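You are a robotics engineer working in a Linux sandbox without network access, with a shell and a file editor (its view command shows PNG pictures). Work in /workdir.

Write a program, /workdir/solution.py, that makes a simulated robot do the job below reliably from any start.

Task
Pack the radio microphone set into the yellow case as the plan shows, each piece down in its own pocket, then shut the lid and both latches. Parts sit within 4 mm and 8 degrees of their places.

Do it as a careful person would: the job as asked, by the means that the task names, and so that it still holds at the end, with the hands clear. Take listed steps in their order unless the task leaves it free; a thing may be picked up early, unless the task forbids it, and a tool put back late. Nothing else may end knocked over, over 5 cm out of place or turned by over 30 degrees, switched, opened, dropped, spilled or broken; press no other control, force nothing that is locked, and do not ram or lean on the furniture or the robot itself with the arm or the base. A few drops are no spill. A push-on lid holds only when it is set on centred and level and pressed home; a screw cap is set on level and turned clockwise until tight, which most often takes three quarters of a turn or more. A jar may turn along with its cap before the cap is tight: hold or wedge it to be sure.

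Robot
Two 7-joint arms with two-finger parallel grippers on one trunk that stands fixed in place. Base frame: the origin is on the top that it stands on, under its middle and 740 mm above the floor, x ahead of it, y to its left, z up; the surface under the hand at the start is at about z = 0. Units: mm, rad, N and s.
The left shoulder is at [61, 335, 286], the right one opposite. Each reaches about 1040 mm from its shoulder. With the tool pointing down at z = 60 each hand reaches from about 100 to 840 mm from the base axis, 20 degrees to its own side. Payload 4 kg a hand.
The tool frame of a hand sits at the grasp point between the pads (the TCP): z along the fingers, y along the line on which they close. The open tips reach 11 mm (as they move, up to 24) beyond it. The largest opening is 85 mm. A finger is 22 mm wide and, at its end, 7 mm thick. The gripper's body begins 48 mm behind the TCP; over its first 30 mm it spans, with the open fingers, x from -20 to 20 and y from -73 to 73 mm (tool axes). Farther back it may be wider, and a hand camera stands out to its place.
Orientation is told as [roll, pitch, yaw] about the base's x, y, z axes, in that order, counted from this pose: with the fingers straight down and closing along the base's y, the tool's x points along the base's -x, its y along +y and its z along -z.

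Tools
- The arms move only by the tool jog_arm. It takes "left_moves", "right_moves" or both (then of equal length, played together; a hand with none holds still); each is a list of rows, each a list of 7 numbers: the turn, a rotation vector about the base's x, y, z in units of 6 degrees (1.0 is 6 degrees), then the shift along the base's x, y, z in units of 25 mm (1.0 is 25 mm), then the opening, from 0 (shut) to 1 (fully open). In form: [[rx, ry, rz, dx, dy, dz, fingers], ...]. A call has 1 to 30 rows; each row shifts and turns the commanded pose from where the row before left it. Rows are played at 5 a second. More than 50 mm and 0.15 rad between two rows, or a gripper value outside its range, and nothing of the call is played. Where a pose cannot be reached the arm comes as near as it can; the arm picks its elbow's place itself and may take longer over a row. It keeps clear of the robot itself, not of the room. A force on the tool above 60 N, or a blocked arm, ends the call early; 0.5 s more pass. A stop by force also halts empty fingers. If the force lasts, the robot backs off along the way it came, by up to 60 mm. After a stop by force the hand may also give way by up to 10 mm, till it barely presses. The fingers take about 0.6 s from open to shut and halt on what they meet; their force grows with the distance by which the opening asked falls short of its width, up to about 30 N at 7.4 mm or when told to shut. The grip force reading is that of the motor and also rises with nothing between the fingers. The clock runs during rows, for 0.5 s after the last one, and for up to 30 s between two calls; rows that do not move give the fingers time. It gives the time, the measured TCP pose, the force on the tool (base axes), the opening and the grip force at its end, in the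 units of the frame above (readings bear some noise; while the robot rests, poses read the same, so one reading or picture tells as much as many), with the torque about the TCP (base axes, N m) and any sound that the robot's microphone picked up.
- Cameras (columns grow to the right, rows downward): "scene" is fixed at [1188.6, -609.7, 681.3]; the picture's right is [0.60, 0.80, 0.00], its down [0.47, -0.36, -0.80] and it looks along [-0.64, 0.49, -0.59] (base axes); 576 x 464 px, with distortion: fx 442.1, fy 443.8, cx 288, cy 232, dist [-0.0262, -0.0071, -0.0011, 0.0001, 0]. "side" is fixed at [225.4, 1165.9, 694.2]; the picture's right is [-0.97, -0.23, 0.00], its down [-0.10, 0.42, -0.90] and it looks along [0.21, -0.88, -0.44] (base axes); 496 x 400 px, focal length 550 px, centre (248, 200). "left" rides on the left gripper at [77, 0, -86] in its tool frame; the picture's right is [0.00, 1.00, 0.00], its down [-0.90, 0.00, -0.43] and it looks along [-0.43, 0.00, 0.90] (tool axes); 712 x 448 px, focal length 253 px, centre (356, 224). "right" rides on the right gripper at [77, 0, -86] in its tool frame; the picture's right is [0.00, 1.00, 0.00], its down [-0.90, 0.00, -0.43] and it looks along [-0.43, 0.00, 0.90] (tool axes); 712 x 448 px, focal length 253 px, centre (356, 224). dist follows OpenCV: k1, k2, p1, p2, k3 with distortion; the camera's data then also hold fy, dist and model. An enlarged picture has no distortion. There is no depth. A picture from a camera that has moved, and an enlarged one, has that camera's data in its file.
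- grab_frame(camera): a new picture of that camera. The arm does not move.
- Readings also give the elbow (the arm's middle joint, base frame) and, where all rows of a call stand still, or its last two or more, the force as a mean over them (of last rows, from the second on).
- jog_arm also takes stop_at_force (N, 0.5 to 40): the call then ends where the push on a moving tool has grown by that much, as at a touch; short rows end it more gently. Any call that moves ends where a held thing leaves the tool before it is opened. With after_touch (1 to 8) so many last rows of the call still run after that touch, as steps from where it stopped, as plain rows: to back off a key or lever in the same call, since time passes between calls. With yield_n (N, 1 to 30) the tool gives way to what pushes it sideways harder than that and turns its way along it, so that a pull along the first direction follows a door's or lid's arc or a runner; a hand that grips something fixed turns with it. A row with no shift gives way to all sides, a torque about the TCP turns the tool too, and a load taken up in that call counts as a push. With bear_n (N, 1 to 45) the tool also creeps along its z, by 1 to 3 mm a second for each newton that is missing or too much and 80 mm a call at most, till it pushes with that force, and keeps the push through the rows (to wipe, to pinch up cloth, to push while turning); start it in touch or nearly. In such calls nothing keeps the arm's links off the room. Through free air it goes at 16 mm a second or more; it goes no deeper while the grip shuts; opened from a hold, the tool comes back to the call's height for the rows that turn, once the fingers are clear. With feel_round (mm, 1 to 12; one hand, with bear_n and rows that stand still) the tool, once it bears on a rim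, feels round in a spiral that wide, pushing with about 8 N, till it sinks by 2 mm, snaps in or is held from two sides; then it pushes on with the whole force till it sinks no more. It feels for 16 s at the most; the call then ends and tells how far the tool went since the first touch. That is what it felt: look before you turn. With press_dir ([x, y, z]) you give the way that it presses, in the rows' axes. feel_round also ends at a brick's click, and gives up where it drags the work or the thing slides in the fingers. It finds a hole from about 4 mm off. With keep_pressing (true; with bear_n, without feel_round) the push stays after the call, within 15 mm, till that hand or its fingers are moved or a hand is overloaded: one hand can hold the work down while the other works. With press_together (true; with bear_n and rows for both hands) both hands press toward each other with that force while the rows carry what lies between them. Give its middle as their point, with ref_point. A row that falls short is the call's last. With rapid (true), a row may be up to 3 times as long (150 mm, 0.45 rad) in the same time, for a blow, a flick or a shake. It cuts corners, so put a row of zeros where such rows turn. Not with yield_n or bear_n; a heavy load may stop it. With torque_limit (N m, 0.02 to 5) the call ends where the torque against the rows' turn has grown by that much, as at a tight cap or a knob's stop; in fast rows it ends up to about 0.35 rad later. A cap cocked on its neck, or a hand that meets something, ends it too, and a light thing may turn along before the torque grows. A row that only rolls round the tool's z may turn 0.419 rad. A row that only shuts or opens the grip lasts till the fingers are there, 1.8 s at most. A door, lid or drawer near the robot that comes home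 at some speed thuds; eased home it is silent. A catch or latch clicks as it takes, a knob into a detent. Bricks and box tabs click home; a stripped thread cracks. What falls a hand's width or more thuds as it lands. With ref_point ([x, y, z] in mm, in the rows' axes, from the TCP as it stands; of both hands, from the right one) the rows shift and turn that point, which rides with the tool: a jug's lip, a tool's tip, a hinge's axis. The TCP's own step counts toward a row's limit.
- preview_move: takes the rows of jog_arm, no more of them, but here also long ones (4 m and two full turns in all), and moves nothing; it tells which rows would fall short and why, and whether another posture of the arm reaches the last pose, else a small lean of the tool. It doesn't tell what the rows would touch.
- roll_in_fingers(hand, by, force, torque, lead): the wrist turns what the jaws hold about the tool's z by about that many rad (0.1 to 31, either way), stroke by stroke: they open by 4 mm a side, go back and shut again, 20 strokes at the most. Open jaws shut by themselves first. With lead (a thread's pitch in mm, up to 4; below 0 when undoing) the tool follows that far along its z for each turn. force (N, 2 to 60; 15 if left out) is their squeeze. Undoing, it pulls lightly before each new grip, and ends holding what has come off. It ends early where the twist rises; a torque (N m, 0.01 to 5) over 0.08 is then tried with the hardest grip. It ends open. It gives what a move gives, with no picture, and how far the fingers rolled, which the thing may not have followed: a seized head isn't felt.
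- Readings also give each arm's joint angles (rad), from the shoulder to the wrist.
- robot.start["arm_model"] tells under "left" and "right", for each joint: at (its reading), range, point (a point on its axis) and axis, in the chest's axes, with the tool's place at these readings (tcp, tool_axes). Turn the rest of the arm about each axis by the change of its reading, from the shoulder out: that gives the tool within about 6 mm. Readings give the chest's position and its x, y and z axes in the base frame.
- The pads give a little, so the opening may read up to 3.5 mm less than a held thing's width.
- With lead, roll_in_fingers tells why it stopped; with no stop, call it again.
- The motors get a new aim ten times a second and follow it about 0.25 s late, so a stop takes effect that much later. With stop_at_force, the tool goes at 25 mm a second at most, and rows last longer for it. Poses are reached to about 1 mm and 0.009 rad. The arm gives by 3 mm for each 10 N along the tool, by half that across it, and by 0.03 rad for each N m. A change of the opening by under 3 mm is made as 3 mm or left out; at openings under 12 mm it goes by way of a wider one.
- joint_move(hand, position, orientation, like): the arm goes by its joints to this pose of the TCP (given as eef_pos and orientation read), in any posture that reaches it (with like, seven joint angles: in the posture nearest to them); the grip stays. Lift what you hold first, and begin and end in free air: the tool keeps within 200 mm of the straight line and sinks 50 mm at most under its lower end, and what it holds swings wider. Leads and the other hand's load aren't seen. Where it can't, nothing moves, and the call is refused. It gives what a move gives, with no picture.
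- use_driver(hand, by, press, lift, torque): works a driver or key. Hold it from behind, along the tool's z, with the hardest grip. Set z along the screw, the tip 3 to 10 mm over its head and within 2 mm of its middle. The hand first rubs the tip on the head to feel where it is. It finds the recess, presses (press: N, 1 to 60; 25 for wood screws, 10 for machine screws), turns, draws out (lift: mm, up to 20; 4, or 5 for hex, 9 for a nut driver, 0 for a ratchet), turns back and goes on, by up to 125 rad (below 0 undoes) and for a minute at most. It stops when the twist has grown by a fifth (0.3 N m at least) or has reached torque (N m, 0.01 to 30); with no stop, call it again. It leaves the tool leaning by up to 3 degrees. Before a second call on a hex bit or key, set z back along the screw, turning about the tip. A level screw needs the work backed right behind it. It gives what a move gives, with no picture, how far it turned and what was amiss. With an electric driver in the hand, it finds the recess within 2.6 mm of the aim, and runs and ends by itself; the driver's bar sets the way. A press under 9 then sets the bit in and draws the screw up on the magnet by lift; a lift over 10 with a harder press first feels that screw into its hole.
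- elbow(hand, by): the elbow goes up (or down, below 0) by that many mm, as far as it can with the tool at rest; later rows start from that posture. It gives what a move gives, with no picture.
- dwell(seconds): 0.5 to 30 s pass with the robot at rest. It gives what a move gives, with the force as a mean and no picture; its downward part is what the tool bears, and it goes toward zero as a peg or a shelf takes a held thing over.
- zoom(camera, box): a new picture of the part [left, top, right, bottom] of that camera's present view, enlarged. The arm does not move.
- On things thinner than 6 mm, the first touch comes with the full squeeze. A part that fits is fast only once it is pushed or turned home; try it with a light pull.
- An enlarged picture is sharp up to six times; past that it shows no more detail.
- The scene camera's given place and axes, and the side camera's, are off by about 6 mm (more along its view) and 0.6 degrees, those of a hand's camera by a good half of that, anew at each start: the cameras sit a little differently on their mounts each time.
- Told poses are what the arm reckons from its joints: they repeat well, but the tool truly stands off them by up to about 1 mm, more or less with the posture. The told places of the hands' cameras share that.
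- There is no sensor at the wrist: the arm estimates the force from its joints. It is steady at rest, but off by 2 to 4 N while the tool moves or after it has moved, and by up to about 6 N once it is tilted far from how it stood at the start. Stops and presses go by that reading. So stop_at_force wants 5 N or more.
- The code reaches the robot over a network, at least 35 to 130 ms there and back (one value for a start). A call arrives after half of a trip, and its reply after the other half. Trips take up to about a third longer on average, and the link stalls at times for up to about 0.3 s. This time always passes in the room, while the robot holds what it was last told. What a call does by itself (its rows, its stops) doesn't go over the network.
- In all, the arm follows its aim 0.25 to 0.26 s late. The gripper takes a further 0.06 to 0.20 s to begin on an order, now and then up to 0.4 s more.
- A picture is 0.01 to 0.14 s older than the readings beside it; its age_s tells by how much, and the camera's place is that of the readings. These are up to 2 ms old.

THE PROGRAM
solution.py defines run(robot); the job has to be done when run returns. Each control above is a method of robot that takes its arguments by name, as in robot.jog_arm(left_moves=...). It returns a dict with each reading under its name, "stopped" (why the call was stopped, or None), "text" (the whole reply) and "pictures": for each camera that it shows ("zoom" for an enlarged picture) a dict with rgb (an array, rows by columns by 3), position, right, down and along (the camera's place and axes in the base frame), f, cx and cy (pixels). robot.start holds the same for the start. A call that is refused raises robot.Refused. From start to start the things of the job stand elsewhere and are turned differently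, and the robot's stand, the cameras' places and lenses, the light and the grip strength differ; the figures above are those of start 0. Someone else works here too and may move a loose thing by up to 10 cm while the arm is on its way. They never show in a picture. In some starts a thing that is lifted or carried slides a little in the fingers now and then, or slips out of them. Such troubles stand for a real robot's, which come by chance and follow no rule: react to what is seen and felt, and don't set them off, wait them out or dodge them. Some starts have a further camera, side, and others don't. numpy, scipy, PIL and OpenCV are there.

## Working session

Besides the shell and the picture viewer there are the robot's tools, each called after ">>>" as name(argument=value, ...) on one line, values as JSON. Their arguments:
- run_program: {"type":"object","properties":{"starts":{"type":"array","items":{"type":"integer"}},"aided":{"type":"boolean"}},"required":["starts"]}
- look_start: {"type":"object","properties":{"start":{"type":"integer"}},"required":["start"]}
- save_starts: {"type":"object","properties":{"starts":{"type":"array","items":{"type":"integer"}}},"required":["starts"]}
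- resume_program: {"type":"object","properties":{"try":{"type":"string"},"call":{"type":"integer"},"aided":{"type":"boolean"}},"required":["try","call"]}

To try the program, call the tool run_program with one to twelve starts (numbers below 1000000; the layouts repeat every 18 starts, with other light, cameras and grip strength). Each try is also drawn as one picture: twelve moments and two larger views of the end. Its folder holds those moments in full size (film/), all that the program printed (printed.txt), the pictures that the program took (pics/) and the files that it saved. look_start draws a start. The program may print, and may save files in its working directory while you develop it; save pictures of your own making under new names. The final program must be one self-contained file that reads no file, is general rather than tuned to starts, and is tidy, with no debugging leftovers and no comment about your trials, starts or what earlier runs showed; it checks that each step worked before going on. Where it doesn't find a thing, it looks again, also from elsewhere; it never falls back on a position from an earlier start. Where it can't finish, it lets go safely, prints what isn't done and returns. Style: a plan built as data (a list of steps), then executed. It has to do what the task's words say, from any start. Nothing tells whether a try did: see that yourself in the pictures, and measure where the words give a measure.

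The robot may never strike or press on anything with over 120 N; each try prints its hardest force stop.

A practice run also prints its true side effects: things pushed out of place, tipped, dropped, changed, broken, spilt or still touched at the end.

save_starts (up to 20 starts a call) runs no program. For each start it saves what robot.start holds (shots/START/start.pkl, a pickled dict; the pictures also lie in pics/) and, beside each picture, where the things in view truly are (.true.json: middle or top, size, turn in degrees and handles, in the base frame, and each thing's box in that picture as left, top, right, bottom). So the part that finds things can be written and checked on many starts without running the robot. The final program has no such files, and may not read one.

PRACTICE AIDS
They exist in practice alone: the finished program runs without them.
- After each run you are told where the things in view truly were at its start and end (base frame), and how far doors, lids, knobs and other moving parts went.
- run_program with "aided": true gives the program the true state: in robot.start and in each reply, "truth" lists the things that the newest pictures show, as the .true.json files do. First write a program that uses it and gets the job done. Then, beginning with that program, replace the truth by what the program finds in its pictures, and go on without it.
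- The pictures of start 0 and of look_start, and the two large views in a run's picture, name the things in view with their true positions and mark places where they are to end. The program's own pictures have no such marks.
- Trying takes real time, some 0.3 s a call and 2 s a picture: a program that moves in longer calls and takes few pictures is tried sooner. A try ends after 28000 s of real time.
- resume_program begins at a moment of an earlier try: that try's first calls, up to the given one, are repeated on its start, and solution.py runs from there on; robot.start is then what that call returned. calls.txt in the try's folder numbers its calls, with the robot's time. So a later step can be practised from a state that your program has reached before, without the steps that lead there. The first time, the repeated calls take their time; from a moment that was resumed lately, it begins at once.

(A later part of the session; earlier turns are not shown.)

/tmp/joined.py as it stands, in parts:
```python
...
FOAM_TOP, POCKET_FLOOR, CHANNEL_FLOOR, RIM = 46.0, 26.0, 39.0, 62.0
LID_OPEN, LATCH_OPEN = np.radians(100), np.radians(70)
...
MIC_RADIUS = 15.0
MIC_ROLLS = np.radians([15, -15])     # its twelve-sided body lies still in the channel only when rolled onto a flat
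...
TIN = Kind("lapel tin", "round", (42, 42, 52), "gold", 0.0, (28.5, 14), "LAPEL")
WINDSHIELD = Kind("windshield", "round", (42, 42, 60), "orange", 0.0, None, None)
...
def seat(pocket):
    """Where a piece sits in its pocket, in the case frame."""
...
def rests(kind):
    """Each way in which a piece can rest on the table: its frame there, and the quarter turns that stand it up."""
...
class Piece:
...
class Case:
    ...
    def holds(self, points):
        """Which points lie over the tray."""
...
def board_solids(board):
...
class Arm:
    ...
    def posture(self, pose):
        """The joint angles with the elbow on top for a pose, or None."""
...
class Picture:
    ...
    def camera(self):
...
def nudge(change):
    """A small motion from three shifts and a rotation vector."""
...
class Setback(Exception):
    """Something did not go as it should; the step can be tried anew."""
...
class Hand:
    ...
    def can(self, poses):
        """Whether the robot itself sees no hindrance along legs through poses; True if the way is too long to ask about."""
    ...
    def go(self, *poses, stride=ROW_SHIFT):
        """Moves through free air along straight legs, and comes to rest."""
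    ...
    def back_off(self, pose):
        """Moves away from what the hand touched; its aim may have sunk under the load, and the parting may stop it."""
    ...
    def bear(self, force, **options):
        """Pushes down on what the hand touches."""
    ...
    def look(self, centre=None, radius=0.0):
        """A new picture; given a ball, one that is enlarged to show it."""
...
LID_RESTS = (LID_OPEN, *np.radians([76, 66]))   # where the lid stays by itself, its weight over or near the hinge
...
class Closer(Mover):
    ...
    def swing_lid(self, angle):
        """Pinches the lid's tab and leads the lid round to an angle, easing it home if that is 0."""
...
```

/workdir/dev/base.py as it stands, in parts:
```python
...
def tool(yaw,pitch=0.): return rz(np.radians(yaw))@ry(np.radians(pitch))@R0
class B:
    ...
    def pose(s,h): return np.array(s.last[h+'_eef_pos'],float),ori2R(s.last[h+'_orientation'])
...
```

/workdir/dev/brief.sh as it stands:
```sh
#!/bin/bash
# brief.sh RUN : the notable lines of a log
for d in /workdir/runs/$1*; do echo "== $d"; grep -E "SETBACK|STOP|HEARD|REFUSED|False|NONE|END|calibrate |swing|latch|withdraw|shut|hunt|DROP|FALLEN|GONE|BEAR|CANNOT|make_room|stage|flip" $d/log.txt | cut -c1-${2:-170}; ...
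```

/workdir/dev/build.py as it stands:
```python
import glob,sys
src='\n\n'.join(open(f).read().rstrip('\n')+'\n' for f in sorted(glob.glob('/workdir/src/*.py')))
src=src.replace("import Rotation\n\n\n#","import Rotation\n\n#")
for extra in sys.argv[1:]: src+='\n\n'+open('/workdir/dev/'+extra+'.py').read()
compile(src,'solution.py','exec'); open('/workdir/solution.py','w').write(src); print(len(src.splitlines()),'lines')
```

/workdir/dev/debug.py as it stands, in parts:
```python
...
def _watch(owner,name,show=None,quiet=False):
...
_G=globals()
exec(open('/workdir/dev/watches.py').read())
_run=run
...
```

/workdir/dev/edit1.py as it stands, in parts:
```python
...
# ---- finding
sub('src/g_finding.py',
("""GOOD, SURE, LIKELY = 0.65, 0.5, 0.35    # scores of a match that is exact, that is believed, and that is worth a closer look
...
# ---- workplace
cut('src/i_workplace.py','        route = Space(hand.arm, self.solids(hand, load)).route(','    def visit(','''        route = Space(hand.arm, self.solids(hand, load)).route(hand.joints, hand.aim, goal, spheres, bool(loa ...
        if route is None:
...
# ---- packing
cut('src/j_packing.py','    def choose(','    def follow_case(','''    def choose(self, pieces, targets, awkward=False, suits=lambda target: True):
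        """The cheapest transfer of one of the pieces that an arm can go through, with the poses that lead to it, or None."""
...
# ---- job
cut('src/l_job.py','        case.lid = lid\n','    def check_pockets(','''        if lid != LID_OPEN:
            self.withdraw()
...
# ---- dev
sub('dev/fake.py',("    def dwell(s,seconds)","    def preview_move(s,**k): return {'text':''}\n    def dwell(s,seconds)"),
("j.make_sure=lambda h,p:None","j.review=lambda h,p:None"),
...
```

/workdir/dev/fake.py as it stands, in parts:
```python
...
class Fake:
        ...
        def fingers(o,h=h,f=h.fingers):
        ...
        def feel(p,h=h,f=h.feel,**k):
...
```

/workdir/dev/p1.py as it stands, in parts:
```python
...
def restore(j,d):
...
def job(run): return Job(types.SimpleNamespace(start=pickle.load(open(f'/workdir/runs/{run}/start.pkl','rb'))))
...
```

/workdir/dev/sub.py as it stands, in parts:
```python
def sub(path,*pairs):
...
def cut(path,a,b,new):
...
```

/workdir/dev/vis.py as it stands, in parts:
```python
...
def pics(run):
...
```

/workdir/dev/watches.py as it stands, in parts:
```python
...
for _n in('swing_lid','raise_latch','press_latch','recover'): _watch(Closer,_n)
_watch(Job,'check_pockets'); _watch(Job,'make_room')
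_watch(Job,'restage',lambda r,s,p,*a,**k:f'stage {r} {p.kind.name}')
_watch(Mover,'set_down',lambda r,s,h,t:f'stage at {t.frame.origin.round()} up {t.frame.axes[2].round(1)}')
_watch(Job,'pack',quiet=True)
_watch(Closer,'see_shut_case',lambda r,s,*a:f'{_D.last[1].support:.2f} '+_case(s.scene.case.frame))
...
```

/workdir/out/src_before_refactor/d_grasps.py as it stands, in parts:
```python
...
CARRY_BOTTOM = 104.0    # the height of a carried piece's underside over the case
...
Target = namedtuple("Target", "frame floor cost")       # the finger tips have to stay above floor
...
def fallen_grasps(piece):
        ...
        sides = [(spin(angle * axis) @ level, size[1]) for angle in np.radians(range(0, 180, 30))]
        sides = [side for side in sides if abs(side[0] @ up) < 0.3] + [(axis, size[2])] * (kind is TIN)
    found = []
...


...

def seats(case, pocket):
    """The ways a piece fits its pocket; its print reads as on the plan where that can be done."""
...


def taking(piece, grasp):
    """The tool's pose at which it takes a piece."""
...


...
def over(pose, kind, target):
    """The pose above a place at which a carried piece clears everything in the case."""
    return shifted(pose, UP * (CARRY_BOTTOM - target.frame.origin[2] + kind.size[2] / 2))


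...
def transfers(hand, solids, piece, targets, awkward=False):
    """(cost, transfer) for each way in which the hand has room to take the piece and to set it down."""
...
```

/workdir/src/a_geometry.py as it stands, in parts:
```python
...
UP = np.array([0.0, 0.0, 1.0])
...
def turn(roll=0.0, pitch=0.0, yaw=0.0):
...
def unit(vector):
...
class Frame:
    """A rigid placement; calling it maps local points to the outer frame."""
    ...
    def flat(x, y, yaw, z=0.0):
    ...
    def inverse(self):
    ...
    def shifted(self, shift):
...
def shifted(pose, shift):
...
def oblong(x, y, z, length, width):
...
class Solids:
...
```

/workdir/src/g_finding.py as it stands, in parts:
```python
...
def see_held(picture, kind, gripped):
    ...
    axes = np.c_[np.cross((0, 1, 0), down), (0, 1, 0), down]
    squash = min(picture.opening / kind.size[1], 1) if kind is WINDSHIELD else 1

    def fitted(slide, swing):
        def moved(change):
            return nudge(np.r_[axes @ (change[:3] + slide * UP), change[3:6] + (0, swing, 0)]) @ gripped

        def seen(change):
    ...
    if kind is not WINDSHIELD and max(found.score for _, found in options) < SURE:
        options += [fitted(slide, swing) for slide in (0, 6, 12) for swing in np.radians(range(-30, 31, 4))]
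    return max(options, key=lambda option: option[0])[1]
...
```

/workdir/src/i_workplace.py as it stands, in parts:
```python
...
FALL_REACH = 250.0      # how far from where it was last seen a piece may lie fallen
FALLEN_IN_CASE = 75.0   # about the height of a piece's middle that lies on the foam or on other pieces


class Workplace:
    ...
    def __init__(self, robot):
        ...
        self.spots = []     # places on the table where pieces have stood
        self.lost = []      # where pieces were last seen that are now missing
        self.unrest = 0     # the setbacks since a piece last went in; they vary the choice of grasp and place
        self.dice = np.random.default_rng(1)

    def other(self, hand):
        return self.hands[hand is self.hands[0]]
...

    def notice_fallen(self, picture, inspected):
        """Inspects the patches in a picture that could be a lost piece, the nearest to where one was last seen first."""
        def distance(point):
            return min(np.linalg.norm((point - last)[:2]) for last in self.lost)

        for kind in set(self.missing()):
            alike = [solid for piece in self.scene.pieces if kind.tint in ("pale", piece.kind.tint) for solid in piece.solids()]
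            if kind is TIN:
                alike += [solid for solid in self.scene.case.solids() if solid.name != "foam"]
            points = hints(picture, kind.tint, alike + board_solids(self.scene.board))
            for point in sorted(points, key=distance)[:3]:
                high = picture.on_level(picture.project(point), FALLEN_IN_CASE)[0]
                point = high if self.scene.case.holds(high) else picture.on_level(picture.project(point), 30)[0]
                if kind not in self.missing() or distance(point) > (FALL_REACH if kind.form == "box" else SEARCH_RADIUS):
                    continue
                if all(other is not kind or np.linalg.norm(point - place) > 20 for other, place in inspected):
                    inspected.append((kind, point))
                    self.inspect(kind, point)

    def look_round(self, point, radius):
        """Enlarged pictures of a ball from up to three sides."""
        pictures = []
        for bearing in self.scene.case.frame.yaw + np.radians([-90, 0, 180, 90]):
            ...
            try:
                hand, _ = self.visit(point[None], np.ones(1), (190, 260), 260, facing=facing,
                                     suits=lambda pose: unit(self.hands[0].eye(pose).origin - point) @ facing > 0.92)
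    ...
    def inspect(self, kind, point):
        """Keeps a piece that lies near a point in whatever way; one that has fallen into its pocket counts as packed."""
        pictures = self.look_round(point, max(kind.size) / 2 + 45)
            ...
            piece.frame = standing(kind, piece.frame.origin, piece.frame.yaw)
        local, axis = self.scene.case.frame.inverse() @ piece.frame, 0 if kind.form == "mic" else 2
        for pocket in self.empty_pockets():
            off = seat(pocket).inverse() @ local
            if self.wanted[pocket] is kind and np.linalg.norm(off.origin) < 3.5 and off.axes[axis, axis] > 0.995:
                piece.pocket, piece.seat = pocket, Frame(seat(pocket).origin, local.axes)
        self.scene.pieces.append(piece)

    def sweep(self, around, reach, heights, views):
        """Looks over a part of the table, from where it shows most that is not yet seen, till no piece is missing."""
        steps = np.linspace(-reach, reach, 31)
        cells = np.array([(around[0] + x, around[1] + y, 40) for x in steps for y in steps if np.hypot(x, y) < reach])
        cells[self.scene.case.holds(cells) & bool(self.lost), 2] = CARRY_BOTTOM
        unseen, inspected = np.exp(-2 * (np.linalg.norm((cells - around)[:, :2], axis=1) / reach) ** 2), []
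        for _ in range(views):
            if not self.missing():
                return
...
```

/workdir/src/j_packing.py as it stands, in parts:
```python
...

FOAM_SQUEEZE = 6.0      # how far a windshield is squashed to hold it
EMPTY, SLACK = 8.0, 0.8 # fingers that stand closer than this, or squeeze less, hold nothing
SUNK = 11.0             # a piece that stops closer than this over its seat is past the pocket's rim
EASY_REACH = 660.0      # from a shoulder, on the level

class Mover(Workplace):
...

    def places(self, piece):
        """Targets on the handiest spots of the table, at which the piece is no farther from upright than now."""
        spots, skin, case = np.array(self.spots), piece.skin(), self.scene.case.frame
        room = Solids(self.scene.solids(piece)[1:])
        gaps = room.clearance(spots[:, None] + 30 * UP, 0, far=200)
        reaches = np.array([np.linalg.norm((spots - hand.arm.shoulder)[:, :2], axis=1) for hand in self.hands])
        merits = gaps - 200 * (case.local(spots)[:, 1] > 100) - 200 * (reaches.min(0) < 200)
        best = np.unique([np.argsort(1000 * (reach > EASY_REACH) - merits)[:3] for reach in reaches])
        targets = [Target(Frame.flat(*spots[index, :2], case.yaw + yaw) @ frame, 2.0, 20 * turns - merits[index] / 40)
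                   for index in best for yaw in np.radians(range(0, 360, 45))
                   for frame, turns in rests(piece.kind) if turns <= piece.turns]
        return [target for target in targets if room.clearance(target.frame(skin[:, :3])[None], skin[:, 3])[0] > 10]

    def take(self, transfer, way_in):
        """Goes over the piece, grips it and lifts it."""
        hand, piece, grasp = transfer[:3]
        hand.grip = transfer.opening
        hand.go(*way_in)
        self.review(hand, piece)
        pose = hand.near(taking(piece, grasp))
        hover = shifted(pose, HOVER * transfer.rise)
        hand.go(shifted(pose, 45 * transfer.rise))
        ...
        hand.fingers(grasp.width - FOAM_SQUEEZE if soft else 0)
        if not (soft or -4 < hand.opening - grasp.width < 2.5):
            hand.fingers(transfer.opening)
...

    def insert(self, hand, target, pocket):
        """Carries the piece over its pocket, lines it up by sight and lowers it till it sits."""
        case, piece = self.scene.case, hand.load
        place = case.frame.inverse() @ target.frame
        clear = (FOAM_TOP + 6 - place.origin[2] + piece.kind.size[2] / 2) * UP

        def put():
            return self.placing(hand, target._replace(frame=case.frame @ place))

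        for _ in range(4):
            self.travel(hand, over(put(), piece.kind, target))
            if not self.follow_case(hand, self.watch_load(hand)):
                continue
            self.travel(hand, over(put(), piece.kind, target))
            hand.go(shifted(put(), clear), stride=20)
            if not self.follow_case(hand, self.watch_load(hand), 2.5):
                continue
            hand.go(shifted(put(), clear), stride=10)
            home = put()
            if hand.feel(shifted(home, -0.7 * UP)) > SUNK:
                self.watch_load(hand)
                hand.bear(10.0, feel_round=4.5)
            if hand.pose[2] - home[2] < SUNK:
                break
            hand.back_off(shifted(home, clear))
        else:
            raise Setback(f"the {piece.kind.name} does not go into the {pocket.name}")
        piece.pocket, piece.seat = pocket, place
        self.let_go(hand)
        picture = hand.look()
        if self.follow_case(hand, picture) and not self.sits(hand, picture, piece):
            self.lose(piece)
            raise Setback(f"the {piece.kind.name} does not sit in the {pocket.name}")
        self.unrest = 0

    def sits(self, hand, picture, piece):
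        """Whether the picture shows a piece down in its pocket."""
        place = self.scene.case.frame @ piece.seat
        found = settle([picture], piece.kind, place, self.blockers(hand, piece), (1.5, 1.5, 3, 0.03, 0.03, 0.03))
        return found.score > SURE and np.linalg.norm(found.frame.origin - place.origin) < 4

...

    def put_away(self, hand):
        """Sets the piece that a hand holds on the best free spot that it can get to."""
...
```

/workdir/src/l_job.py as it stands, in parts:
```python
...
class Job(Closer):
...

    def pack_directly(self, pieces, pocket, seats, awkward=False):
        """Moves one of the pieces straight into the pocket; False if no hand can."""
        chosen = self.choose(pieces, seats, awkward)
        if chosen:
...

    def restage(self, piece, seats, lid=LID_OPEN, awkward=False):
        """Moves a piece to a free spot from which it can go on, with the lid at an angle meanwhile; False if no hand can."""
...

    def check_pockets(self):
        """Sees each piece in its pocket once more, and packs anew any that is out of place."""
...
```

```bash
cd /workdir/dev && python - <<'E'
from sub import *
sub('src/g_finding.py',
('''    squash = min(picture.opening / kind.size[1], 1) if kind is WINDSHIELD else 1
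''','''    squash = min(picture.opening / kind.size[1], 1) if kind is WINDSHIELD else 1
    pivot = np.array([0, 0, tip_reach(picture.opening) - 8])
'''),
('''            return nudge(np.r_[axes @ (change[:3] + slide * UP), change[3:6] + (0, swing, 0)]) @ gripped
''','''            return nudge(np.r_[pivot + axes @ (change[:3] + slide * UP), change[3:6] + (0, swing, 0)]) @ gripped.shifted(-pivot)
'''),
('np.radians(range(-30, 31, 4))','np.radians(range(-50, 51, 4))'))
sub('src/d_grasps.py',('''[(axis, size[2])] * (kind is TIN)''','''[(axis, size[2])] * (kind.form == "round")'''))

# ---- workplace
sub('src/i_workplace.py',
('''FALLEN_IN_CASE = 75.0   # about the height of a piece's middle that lies on the foam or on other pieces
''',''))
cut('src/i_workplace.py','    def notice_fallen(','    def look_round(','''    def notice_fallen(self, picture, inspected):
        """Inspects the patches in a picture that could be a lost piece."""
        eye, known = picture.camera.origin, Solids(self.scene.solids())

        def resting(point):
            """Where a piece that shows in the direction of a point would lie on what is behind it."""
            ray = point + np.outer(np.arange(-130, 130, 4), unit(point - eye))
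            return ray[max(np.argmax(known.hide(eye, ray)) - 7, 0)]

        for kind in set(self.missing()):
            alike = [solid for piece in self.scene.pieces if kind.tint in ("pale", piece.kind.tint) for solid in piece.solids()]
            if kind is TIN:
                alike += [solid for solid in self.scene.case.solids() if solid.name != "foam"]
            reach = FALL_REACH if kind.form == "box" else SEARCH_RADIUS
            points = [resting(point) for point in hints(picture, kind.tint, alike + board_solids(self.scene.board))
                      if any(np.linalg.norm((point - last)[:2]) < reach for last in self.lost)]
            for point in points[:3]:
                if kind in self.missing() and all(other is not kind or np.linalg.norm(point - place) > 20 for other, place in inspected):
                    inspected.append((kind, point))
                    self.inspect(kind, point)

''')
sub('src/i_workplace.py',
('''self.visit(point[None], np.ones(1), (190, 260), 260, facing=facing,''','''self.visit(point[None] + 15 * UP, np.ones(1), (190, 260), 260, facing=facing,'''),
('''"""Keeps a piece that lies near a point in whatever way; one that has fallen into its pocket counts as packed."""''','''"""Keeps a piece that lies near a point in whatever way."""'''),
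('''        local, axis = self.scene.case.frame.inverse() @ piece.frame, 0 if kind.form == "mic" else 2
        for pocket in self.empty_pockets():
            off = seat(pocket).inverse() @ local
            if self.wanted[pocket] is kind and np.linalg.norm(off.origin) < 3.5 and off.axes[axis, axis] > 0.995:
                piece.pocket, piece.seat = pocket, Frame(seat(pocket).origin, local.axes)
        self.scene.pieces.append(piece)
''','''        self.scene.pieces.append(piece)

    def count_in(self, piece):
        """Counts a loose piece as packed if it lies in its pocket."""
        local, axis = self.scene.case.frame.inverse() @ piece.frame, 0 if piece.kind.form == "mic" else 2
        for pocket in self.empty_pockets():
            off = seat(pocket).inverse() @ local
            if self.wanted[pocket] is piece.kind and np.linalg.norm(off.origin) < 3.5 and off.axes[axis, axis] > 0.995:
                piece.pocket, piece.seat = pocket, Frame(seat(pocket).origin, local.axes)
'''),
('''        self.lost = []

    def track''','''        self.lost = []
        for piece in self.loose():
            self.count_in(piece)

    def track'''))

# ---- packing
sub('src/j_packing.py',
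('''FOAM_SQUEEZE = 6.0      #''','''FOAM_SQUEEZE = 11.0     #'''),
('''SUNK = 11.0             # a piece that stops closer than this over its seat is past the pocket's rim
''','''HOME, SUNK = 3.5, 11.0  # a piece that stops closer than this over its seat is down, or at least past the pocket's rim
'''),
('''        if not (soft or -4 < hand.opening - grasp.width < 2.5):''','''        if not (hand.squeeze > SLACK if soft else -4 < hand.opening - grasp.width < 2.5):'''))
cut('src/j_packing.py','    def places(','    def take(','''    def places(self, piece):
        """Targets on the handiest free spots of the table, at which the piece is no farther from upright than now."""
        skin, case, room = piece.skin(), self.scene.case.frame, Solids(self.scene.solids(piece)[1:])
        as_it_is = Frame((0, 0, (skin[:, 3] - skin[:, :3] @ piece.frame.axes[2]).max()), piece.frame.axes)
        ways = [(Frame.flat(0, 0, case.yaw + yaw) @ frame, turns) for yaw in np.radians(range(0, 360, 45))
                for frame, turns in (*rests(piece.kind), (as_it_is, 3)) if turns <= piece.turns]
        outlines = np.array([frame(skin[:, :3]) for frame, _ in ways])
        spots = np.array([(a + b) / 2 for a, b in itertools.combinations_with_replacement(self.spots, 2) if np.linalg.norm(a - b) < 300])
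        reaches = np.array([np.linalg.norm((spots - hand.arm.shoulder)[:, :2], axis=1) for hand in self.hands])
        merits = room.clearance(spots[:, None] + 30 * UP, 0, far=200) - 200 * (case.local(spots)[:, 1] > 100) - 200 * (reaches.min(0) < 200)
        fitting = {}
        for reach in reaches:
            chosen = []
            for index in np.argsort(1000 * (reach > EASY_REACH) - merits):
                if len(chosen) < 3 and all(np.linalg.norm(spots[index] - other) > 50 for other in chosen):
                    fitting[index] = room.clearance(outlines + spots[index], skin[:, 3]) > 10
                    chosen += [spots[index]] * int(fitting[index].any())
        return [Target(frame.shifted(spots[index]), 2.0, 20 * turns - merits[index] / 40)
                for index, fits in fitting.items() for frame, turns in itertools.compress(ways, fits)]

''')
cut('src/j_packing.py','    def insert(','    def put_away(','''    def insert(self, hand, target, pocket):
        """Carries the piece over its pocket, lines it up by sight and lowers it till it sits."""
        case, piece = self.scene.case, hand.load
        place = case.frame.inverse() @ target.frame
        clear = (FOAM_TOP + 6 - place.origin[2] + piece.kind.size[2] / 2) * UP

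        def put():
            return self.placing(hand, target._replace(frame=case.frame @ place))

        for _ in range(4):
            self.travel(hand, over(put(), piece.kind, target))
            if not self.follow_case(hand, self.watch_load(hand)):
                continue
            self.travel(hand, over(put(), piece.kind, target))
            if hand.feel(shifted(put(), clear)) > HOME:
                hand.back_off(over(put(), piece.kind, target))
                continue
            if not self.follow_case(hand, self.watch_load(hand), 2.5):
                continue
            hand.go(shifted(put(), clear), stride=10)
            home = put()
            if hand.feel(shifted(home, -0.7 * UP)) > HOME + 0.7:
                self.watch_load(hand)
                hand.bear(10.0, feel_round=4.5)
            if hand.pose[2] - home[2] < SUNK:
                break
            hand.back_off(shifted(home, clear))
        else:
            raise Setback(f"the {piece.kind.name} does not go into the {pocket.name}")
        certain = (hand.tool @ hand.grasp.frame.inverse()).origin[2] - place.origin[2] < HOME
        piece.pocket, piece.seat = pocket, place
        self.let_go(hand)
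        picture = hand.look()
        if self.follow_case(hand, picture) and not self.sits(hand, picture, piece) or not (certain or self.pat(hand, piece)):
            self.lose(piece)
            raise Setback(f"the {piece.kind.name} does not sit in the {pocket.name}")
        self.unrest = 0

    def sits(self, hand, picture, piece):
        """Whether the picture shows a piece down in its pocket."""
        place = self.scene.case.frame @ piece.seat
        found = settle([picture], piece.kind, place, self.blockers(hand, piece), (1.5, 1.5, 3, 0.03, 0.03, 0.03))
        return found.score > SURE and np.linalg.norm(found.frame.origin - place.origin) < 4

    def pat(self, hand, piece):
        """Whether the shut fingers feel the top of a packed piece as low as it should be."""
        middle = self.scene.case.frame(piece.seat.origin)
        top = middle + UP * (MIC_RADIUS if piece.kind.form == "mic" else piece.kind.size[2] / 2)
        tips = hand.tool(oblong(0, 0, tip_reach(0), 22, 14))
        low = shifted(hand.aim, top - tips[tips[:, 2] < tips[:, 2].min() + 4].mean(0))
        above = np.r_[low[:2], hand.aim[2:]]
        hand.grip = 0.0
        hand.go(above, shifted(low, 28 * UP), stride=15)
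        short = hand.feel(low)
        hand.back_off(above)
        return short < HOME + 2

    def set_down(self, hand, target):
        """Sets the piece that a hand holds on the table; how it stands there is then seen anew."""
        piece = hand.load
        self.travel(hand, over(self.placing(hand, target), piece.kind, target))
        self.watch_load(hand)
        put = self.placing(hand, target)
        hand.go(over(put, piece.kind, target), stride=25)
        if hand.feel(shifted(put, -3 * UP)) > 22:
            hand.back_off(over(put, piece.kind, target))
            self.watch_load(hand)
            self.spots = [spot for spot in self.spots if np.linalg.norm(spot[:2] - target.frame.origin[:2]) > 30] or self.spots
            raise Setback(f"something is in the way of the {piece.kind.name}")
        piece.frame = target.frame
        self.let_go(hand)
        self.lose(piece)

''')
sub('src/d_grasps.py',('''    return shifted(pose, UP * (CARRY_BOTTOM - target.frame.origin[2] + kind.size[2] / 2))''',
'''    return shifted(pose, UP * (CARRY_BOTTOM - target.frame.origin[2] + np.abs(target.frame.axes[2]) @ kind.size / 2))'''))

# ---- job
cut('src/l_job.py','    def restage(','    def check_pockets(','''    def restage(self, piece, awkward=False, lid=LID_OPEN, either_way=False):
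        """Moves a piece to a free spot from which it can go on, with the lid at an angle meanwhile; False if no hand can."""
        case, solids = self.scene.case, self.scene.solids(piece)
        homes = [target for pocket in self.empty_pockets() if self.wanted[pocket] is piece.kind
                 for target in seats(case.frame, pocket, either_way)]

        def leads_on(target):
            moved = Piece(piece.kind, target.frame)
            onward = [place for place in self.places(moved) if Piece(piece.kind, place.frame).turns < moved.turns] if moved.turns else homes
            return any(transfers(hand, solids + self.other(hand).parked, moved, onward) for hand in self.hands)

        def best():
            places = self.places(piece)
            return self.choose([piece], places, awkward, leads_on) or piece.turns > 2 and self.choose([piece], places)

        if lid != LID_OPEN:
            self.withdraw()
            case.lid = lid
            helps = best()
            case.lid = LID_OPEN
            if not helps:
                return False
            self.swing_lid(lid)
            self.withdraw()
        chosen = best()
        if chosen:
            self.take(*chosen)
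            self.set_down(chosen[0].hand, chosen[0].target)
        elif lid != LID_OPEN:
            self.swing_lid(LID_OPEN)
        return bool(chosen)

    def make_room(self, piece):
        """Moves away a piece that keeps the fingers from a fallen one; False if there is none that a hand can take."""
        skin = piece.frame(piece.skin()[:, :3])[None]
        gaps = {other: Solids(other.solids()).clearance(skin, 3.0)[0] for other in self.scene.pieces if other is not piece}
        for other in sorted((other for other in gaps if gaps[other] < 35), key=lambda other: gaps[other] + 40 * (other.kind.form == "mic")):
            pocket, other.pocket = other.pocket, None
            if self.restage(other):
                return True
            other.pocket = pocket
        return False

    def get_ready(self):
        """Sees to it that the hands are free, the arms in a good posture, the lid wide open and all pieces known."""
        self.free_hands()
        for hand in self.hands:
            if abs(hand.joints[2]) > 0.9:
                self.park(hand)
        if self.scene.case.lid != LID_OPEN:
            self.swing_lid(LID_OPEN)
        self.survey()

    def pack(self, pocket, patient):
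        """Fills a pocket; unless patient, it leaves it for later where the piece cannot go straight in."""
        case = self.scene.case
        for _ in range(10):
            self.get_ready()
            if pocket not in self.empty_pockets():
                return
            strays = [piece for piece in self.loose() if case.holds(piece.frame(piece.skin()[:, :3])).any()]
            if strays:
                if any(map(self.restage, strays)) or any(map(self.make_room, strays)):
                    continue
                raise Setback(f"no hand has room to take the fallen {strays[0].kind.name} out of the case")
            pieces = [piece for piece in self.loose() if piece.kind is self.wanted[pocket]]
            worst = max(pieces, key=lambda piece: piece.turns)
            if worst.turns and (self.restage(worst) or patient and self.make_room(worst)):
                continue
            upright = [piece for piece in pieces if not piece.turns]
            if self.pack_directly(upright, pocket) or not patient:
                return
            if not (not worst.turns and self.restage(worst)
                    or self.pack_directly(upright, pocket, either_way=True)
                    or any(self.restage(worst, awkward, lid, either_way=True) for awkward in (False, True) for lid in LID_RESTS)):
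                break
        raise Setback(f"no hand has room to move the {self.wanted[pocket].name}")

''')
sub('src/l_job.py',('''pocket, seats, awkward=False):''','''pocket, either_way=False):'''),('''self.choose(pieces, seats, awkward)''','''self.choose(pieces, seats(self.scene.case.frame, pocket, either_way))'''))
cut('src/d_grasps.py','def seats(','def taking(','''def seats(case, pocket, either_way):
    """The ways a piece fits its pocket: with its print reading as on the plan, or either way."""
    kind, place = pocket.kinds[0], case @ seat(pocket)
    if kind.form == "mic":
        return [Target(place @ Frame(axes=turn(roll)), FOAM_TOP + 1, 0.0) for roll in MIC_ROLLS]
    return [Target(place @ Frame.flat(0, 0, np.radians(angle)), FOAM_TOP + 1, 9.0 * bool(angle and kind.text))
            for angle in range(0, 360, 180 if kind.form == "box" else 90) if either_way or not (angle and kind.text)]


''')
E
cat fake.py | head -70
```

```text
# offline run of the planning with a kinematic robot and perfect sight
import sys; sys.path.insert(0,'/workdir/dev')
from lib import *
import time
globals().update(load())
from t2 import scene_of
class Fake:
    Refused=KeyError
    def __init__(s,start):
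        s.start=start; s.arms={n:Arm(n,start) for n in('left','right')}; s.q={}; s.pose={}; s.open={n:85. for n in s.arms}; s.width={n:0 for n in s.arms}; s.t=0
    def reply(s,**k):
        d={}
        for n in s.arms: d.update({n+'_eef_pos':s.pose[n][:3],n+'_orientation':s.pose[n][3:],n+'_joint angles':s.q[n],n+'_opening':max(s.open[n],s.width[n]),n+'_contact_force':[0,0,0],n+'_gripper_force':5})
        return {**d,**k}
    def preview_move(s,**k): return {'text':''}
    def dwell(s,seconds): s.t+=seconds+.5; return s.reply()
    def joint_move(s,hand,position,orientation,like): s.q[hand]=np.array(like); s.pose[hand]=np.r_[position,orientation]; s.t+=3; return s.reply()
    def jog_arm(s,**k):
        n='left' if 'left_moves' in k else 'right'; a=s.arms[n]; f=Frame.of_tool(s.pose[n])
        for r in np.array(k[n+'_moves']):
            assert np.linalg.norm(r[3:6])<=2 and np.linalg.norm(r[:3])*np.radians(6)<=.15,r
            for i in range(3):
                f=Frame(f.origin+r[3:6]*25/3,spin(r[:3]*np.radians(6)/3)@f.axes)
                for _ in range(2): s.q[n]=s.q[n]+a.correction(s.q[n],f.origin,f.axes)[0]
            s.open[n]=r[6]*85; s.t+=.2
        s.t+=.7; s.pose[n]=f.tool_pose(); return s.reply(heard='click')
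def job_for(s,jitter=None,say=True):
    start=pickle.load(open(f'/workdir/shots/{s%18}/start.pkl','rb')); r=Fake(start); j=Job(r); j.scene=G['Scene'](); sc=scene_of(truth(s))
    j.scene.case=Case(Frame(sc.case.frame.origin,sc.case.frame.axes)); j.scene.board=Frame(sc.board.origin,sc.board.axes)
    j.scene.pieces=[Piece(next(k for k in THE_SET if k.name==p.kind.name),Frame(p.frame.origin,p.frame.axes)) for p in sc.pieces]
    j.spots=[p.frame.origin*(1,1,0) for p in j.scene.pieces]; j.notes=[]
    for h in j.hands: r.q[h.side]=h.arm.posture(h.park); r.pose[h.side]=h.park
    for h in j.hands: h.aim=h.park; h.read(r.reply())
    j.review=lambda h,p:None; j.follow_case=lambda *a:True; j.sits=lambda *a:True; j.lose=lambda p:None; j.see_shut_case=lambda:None; j.survey=lambda:None
    def wl(h): h.load.frame=h.tool@h.held
    j.watch_load=wl
    for h in j.hands:
        h.look=lambda *a:None
        def fingers(o,h=h,f=h.fingers):
            r.width[h.side]=j.next_width if o<h.opening-1 else 0; f(o)
        h.fingers=fingers
        def feel(p,h=h,f=h.feel,**k):
            if h.grip==HOLD_OPENING and j.scene.case.lid==0: f(shifted(p,8*UP)); return 8
            return f(p,**k)
        h.feel=feel
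    def wrap_(name,pre):
        f=getattr(j,name)
        def g(*a,**k): pre(*a,**k); return f(*a,**k)
        setattr(j,name,g)
    def tk(t,route):
        j.next_width=t.grasp.width; p=taking(t.piece,t.grasp)
        j.notes.append(f"{t.piece.kind.name[-4:]}:{t.hand.side[0]}{np.degrees(p[4]):.0f}{'F' if t.target.cost==9 else ''}{'T' if t.grasp.twist else ''}{'W' if t.grasp.width>t.piece.kind.size[1] else ''}"+(f'/{t.piece.turns}' if t.piece.turns else ''))
    wrap_('take',tk); wrap_('set_down',lambda h,t:j.notes.append('(stage)'))
    wrap_('swing_lid',lambda a:(setattr(j,'next_width',70),j.notes.append(f'LID{np.degrees(a):.0f}')))
    wrap_('raise_latch',lambda a:setattr(j,'next_width',36))
    f=j.share_latch
    def sl(x):
        o=f(x); j.notes.append(f'hold {o[0].side[0]}{j.scene.case.frame.local(o[1][1][0][:3])[:2].round()}'); return o
    j.share_latch=sl
    return j
def play(j,steps=None):
    for st in steps or [st for st in make_plan(j)[5:] if st.name!='check the pockets']:
        if not carry_out(j,st._replace(tries=2)) and st.needed: return False
    return True
if __name__=='__main__':
    for s in eval(sys.argv[1]):
        t0=time.time(); j=job_for(s); ok=play(j); print(s,ok,' '.join(j.notes),f'{j.robot.t:.0f}s cpu {time.time()-t0:.0f}',flush=True)
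```

```bash
cd /workdir/dev && python - <<'E'
from sub import *
cut('src/j_packing.py','    def pat(','    def set_down(','''    def pat(self, hand, piece):
        """Whether the shut fingers feel the top of the packed piece under them as low as it should be."""
        above, top = hand.aim, piece.seat.origin[2] + (MIC_RADIUS if piece.kind.form == "mic" else piece.kind.size[2] / 2)
        low = shifted(above, UP * (top - hand.tool(oblong(0, 0, tip_reach(0), 22, 14))[:, 2].min()))
        hand.fingers(0)
        short = hand.feel(low)
        hand.back_off(above)
        return short < HOME + 1

''')
sub('dev/watches.py',("_watch(Job,'pack',quiet=True)","_watch(Job,'pack',quiet=True); _watch(Mover,'pat',lambda r,s,h,p:f'PAT {r} {p.kind.name}')"),
("_watch(Job,'check_pockets'); _watch(Job,'make_room')","_watch(Job,'check_pockets'); _watch(Job,'make_room',lambda r,*a:r)"))
sub('dev/brief.sh',('|flip','|PAT'))
sub('dev/fake.py',("j.sits=lambda *a:True;","j.sits=j.pat=lambda *a:True;"))
E
(python fake.py "range(0,9)" > /tmp/f1.txt 2>&1 &) ; python fake.py "range(9,18)" > /tmp/f2.txt 2>&1; sleep 20; cat /tmp/f1.txt /tmp/f2.txt | cut -c1-260
cat > a1.py <<'E'
from p1 import *
for run,i in(('021_start46',35),('021_start51',68)):
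    D=pics(run); j=job(run); h=restore(j,D[i])
    for h in j.hands: h.aim=h.pose=h.park; h.joints=h.arm.posture(h.park); h.can=lambda p:True
    for p in j.loose():
        if p.turns:
            t0=time.time(); T=j.places(p); c=j.choose([p],T); print(run,p.kind.name,p.turns,len(T),{tuple(t.frame.origin[:2].round()) for t in T},c and (c[0].hand.side,c[0].grasp.width,c[0].target.frame.origin.round(),c[0].target.cost),time.time()-t0)
E
python a1.py
```

```text
0 True hone:r-2 hone:l-2 ield:l0 ield:r0 pter:r0 iver:r0 cell:r0 cell:r-35 pack:r0 pack:r0 LID76  tin:l-12 (stage) LID100  tin:l12 LID0 hold r[-70.  40.] hold r[70. 40.] 716s cpu 46
1 True hone:r-14 hone:l-2 ield:r0 ield:r0 pter:r0  tin:r0 iver:r0 cell:l12 cell:r0 pack:r0 pack:r0 LID0 hold r[-70.  40.] hold r[70. 40.] 629s cpu 10
2 True hone:r-2 hone:l-2 ield:r0 ield:r0 pter:l0  tin:r0 iver:r0 cell:r0 cell:r0 pack:r0 pack:r0 LID0 hold r[-70.  40.] hold r[70. 40.] 652s cpu 12
3 True hone:r-2 hone:l-2 ield:l-12 ield:r0  tin:r0 iver:r12 cell:r0 cell:r-12 pack:r0 pack:r0 LID76 pter:l-12W (stage) LID100 pter:l12 LID0 hold r[-70.  40.] hold r[70. 40.] 701s cpu 14
4 True hone:r-25 hone:l-2 ield:l-12 ield:r0 pter:r12  tin:l0 iver:r0 cell:r0 cell:r0 pack:r0 pack:r0 LID0 hold r[-70.  40.] hold r[70. 40.] 636s cpu 11
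5 True hone:r-14 hone:l-2 ield:l0 ield:l24 pter:l0  tin:l0 iver:r0 cell:r0 cell:r0 pack:r0 pack:r12 LID0 hold r[-70.  40.] hold r[70. 40.] 585s cpu 12
park a hand: the left hand has no clear way
park a hand: the left hand has no clear way
6 True hone:r-2 hone:l-14 ield:l0 ield:r0 pter:r12  tin:r0 iver:r0 cell:r0 cell:r0 pack:r0 LID76 pack:l-12 (stage) LID100 pack:r0 LID0 hold r[-70.  40.] hold r[70. 40.] 718s cpu 15
9 True hone:r-2 hone:l-2 ield:l0 ield:r0 pter:r-24  tin:l12 iver:r-12 cell:r12 cell:r0 pack:r-12 pack:r0 LID0 hold r[-70.  40.] hold r[70. 40.] 611s cpu 11
10 True hone:r-2 hone:l-14 ield:l0 ield:r0 pter:r0  tin:l0 iver:r0 cell:l0 cell:r0 pack:r0 pack:r-24 LID0 hold r[-70.  40.] hold r[70. 40.] 658s cpu 12
11 True hone:r-14 hone:r-2 ield:r-12 ield:r12 pter:r0  tin:r0 iver:r0 cell:r0 cell:r0 pack:l-12 pack:r0 LID0 hold r[-70.  40.] hold r[70. 40.] 607s cpu 10
12 True hone:r-14 hone:l-2 ield:l0 ield:r0 pter:r24  tin:r0 iver:r0 cell:r0 cell:r-12W pack:r0 pack:r0 LID0 hold r[-70.  40.] hold r[70. 40.] 600s cpu 11
13 True hone:r-14 hone:l-2 ield:l0 ield:l12  tin:l0 iver:r0 cell:r-12W cell:r0 pack:r0 pack:r12 pter:r-12W (stage) pter:r0 LID0 hold r[-70.  40.] hold r[70. 40.] 661s cpu 14
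14 True hone:r-14 hone:l-2 ield:l12 ield:r12 pter:r0  tin:r0 iver:r-45 cell:r0 pack:r0 pack:r0 cell:l-24 (stage) cell:l-12 LID0 hold r[-70.  40.] hold r[70. 40.] 644s cpu 12
15 True hone:r-2 hone:l-14 ield:l0 ield:r0 pter:r0  tin:r0 iver:r0 cell:r0 cell:r12 pack:r0 pack:r0 LID0 hold r[-70.  40.] hold r[70. 40.] 636s cpu 11
16 True hone:r-14 hone:l-14 ield:l0 ield:r-12 pter:r0  tin:r-12 iver:r0 cell:r0 cell:r0 pack:r0 pack:r0 LID0 hold r[-70.  40.] hold r[70. 40.] 624s cpu 11
17 True hone:r-25 hone:l-2 ield:l0 ield:r-24 pter:r0  tin:r0 iver:r0 cell:r0 cell:r0 pack:r0 pack:r-12 LID0 hold r[-70.  40.] hold r[70. 40.] 621s cpu 10
021_start46 red microphone 3 32 {(np.float64(736.0), np.float64(-189.0)), (np.float64(593.0), np.float64(-337.0)), (np.float64(668.0), np.float64(-188.0)), (np.float64(138.0), np.float64(-17.0)), (np.float64(654.0), np.float64(-104.0)), (np.float64(106.0), np.float64(27.0))} ('right', np.float64(29.0), array([ 593., -337.,   19.]), np.float64(-1.8856571197509766)) 4.208414793014526
021_start51 blue microphone 3 46 {(np.float64(337.0), np.float64(181.0)), (np.float64(181.0), np.float64(152.0)), (np.float64(252.0), np.float64(216.0)), (np.float64(669.0), np.float64(-321.0)), (np.float64(613.0), np.float64(-259.0))} ('right', np.float64(29.0), array([252., 216.,  19.]), np.float64(-3.1490852355957033)) 4.208415985107422
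021_start51 windshield 1 120 {(np.float64(337.0), np.float64(181.0)), (np.float64(181.0), np.float64(152.0)), (np.float64(252.0), np.float64(216.0)), (np.float64(669.0), np.float64(-321.0)), (np.float64(613.0), np.float64(-259.0))} ('right', np.float64(60.0), array([252., 216.,  21.]), np.float64(16.850914764404298)) 1.5917553901672363
```

```bash
cd /workdir && tail -3 /tmp/f1.txt | cut -c1-200; python dev/build.py debug
```

```text
6 True hone:r-2 hone:l-14 ield:l0 ield:r0 pter:r12  tin:r0 iver:r0 cell:r0 cell:r0 pack:r0 LID76 pack:l-12 (stage) LID100 pack:r0 LID0 hold r[-70.  40.] hold r[70. 40.] 718s cpu 15
7 True hone:r-2 hone:r-2 ield:r0 ield:r0 pter:r-24  tin:r0 iver:r24 cell:r0W pack:r0 cell:l-24W (stage) cell:r0 LID76 pack:l-12W (stage) LID100 pack:r0 LID0 hold r[-70.  40.] hold r[70. 40.] 722s cpu 
8 True hone:r-14 hone:l-14 ield:r0 ield:r0 pter:r0  tin:r0 iver:r0 cell:r0 cell:r0 pack:r-12 LID76 pack:r12 (stage) LID100 pack:r0 LID0 hold r[-70.  40.] hold r[70. 40.] 705s cpu 15
2448 lines
```

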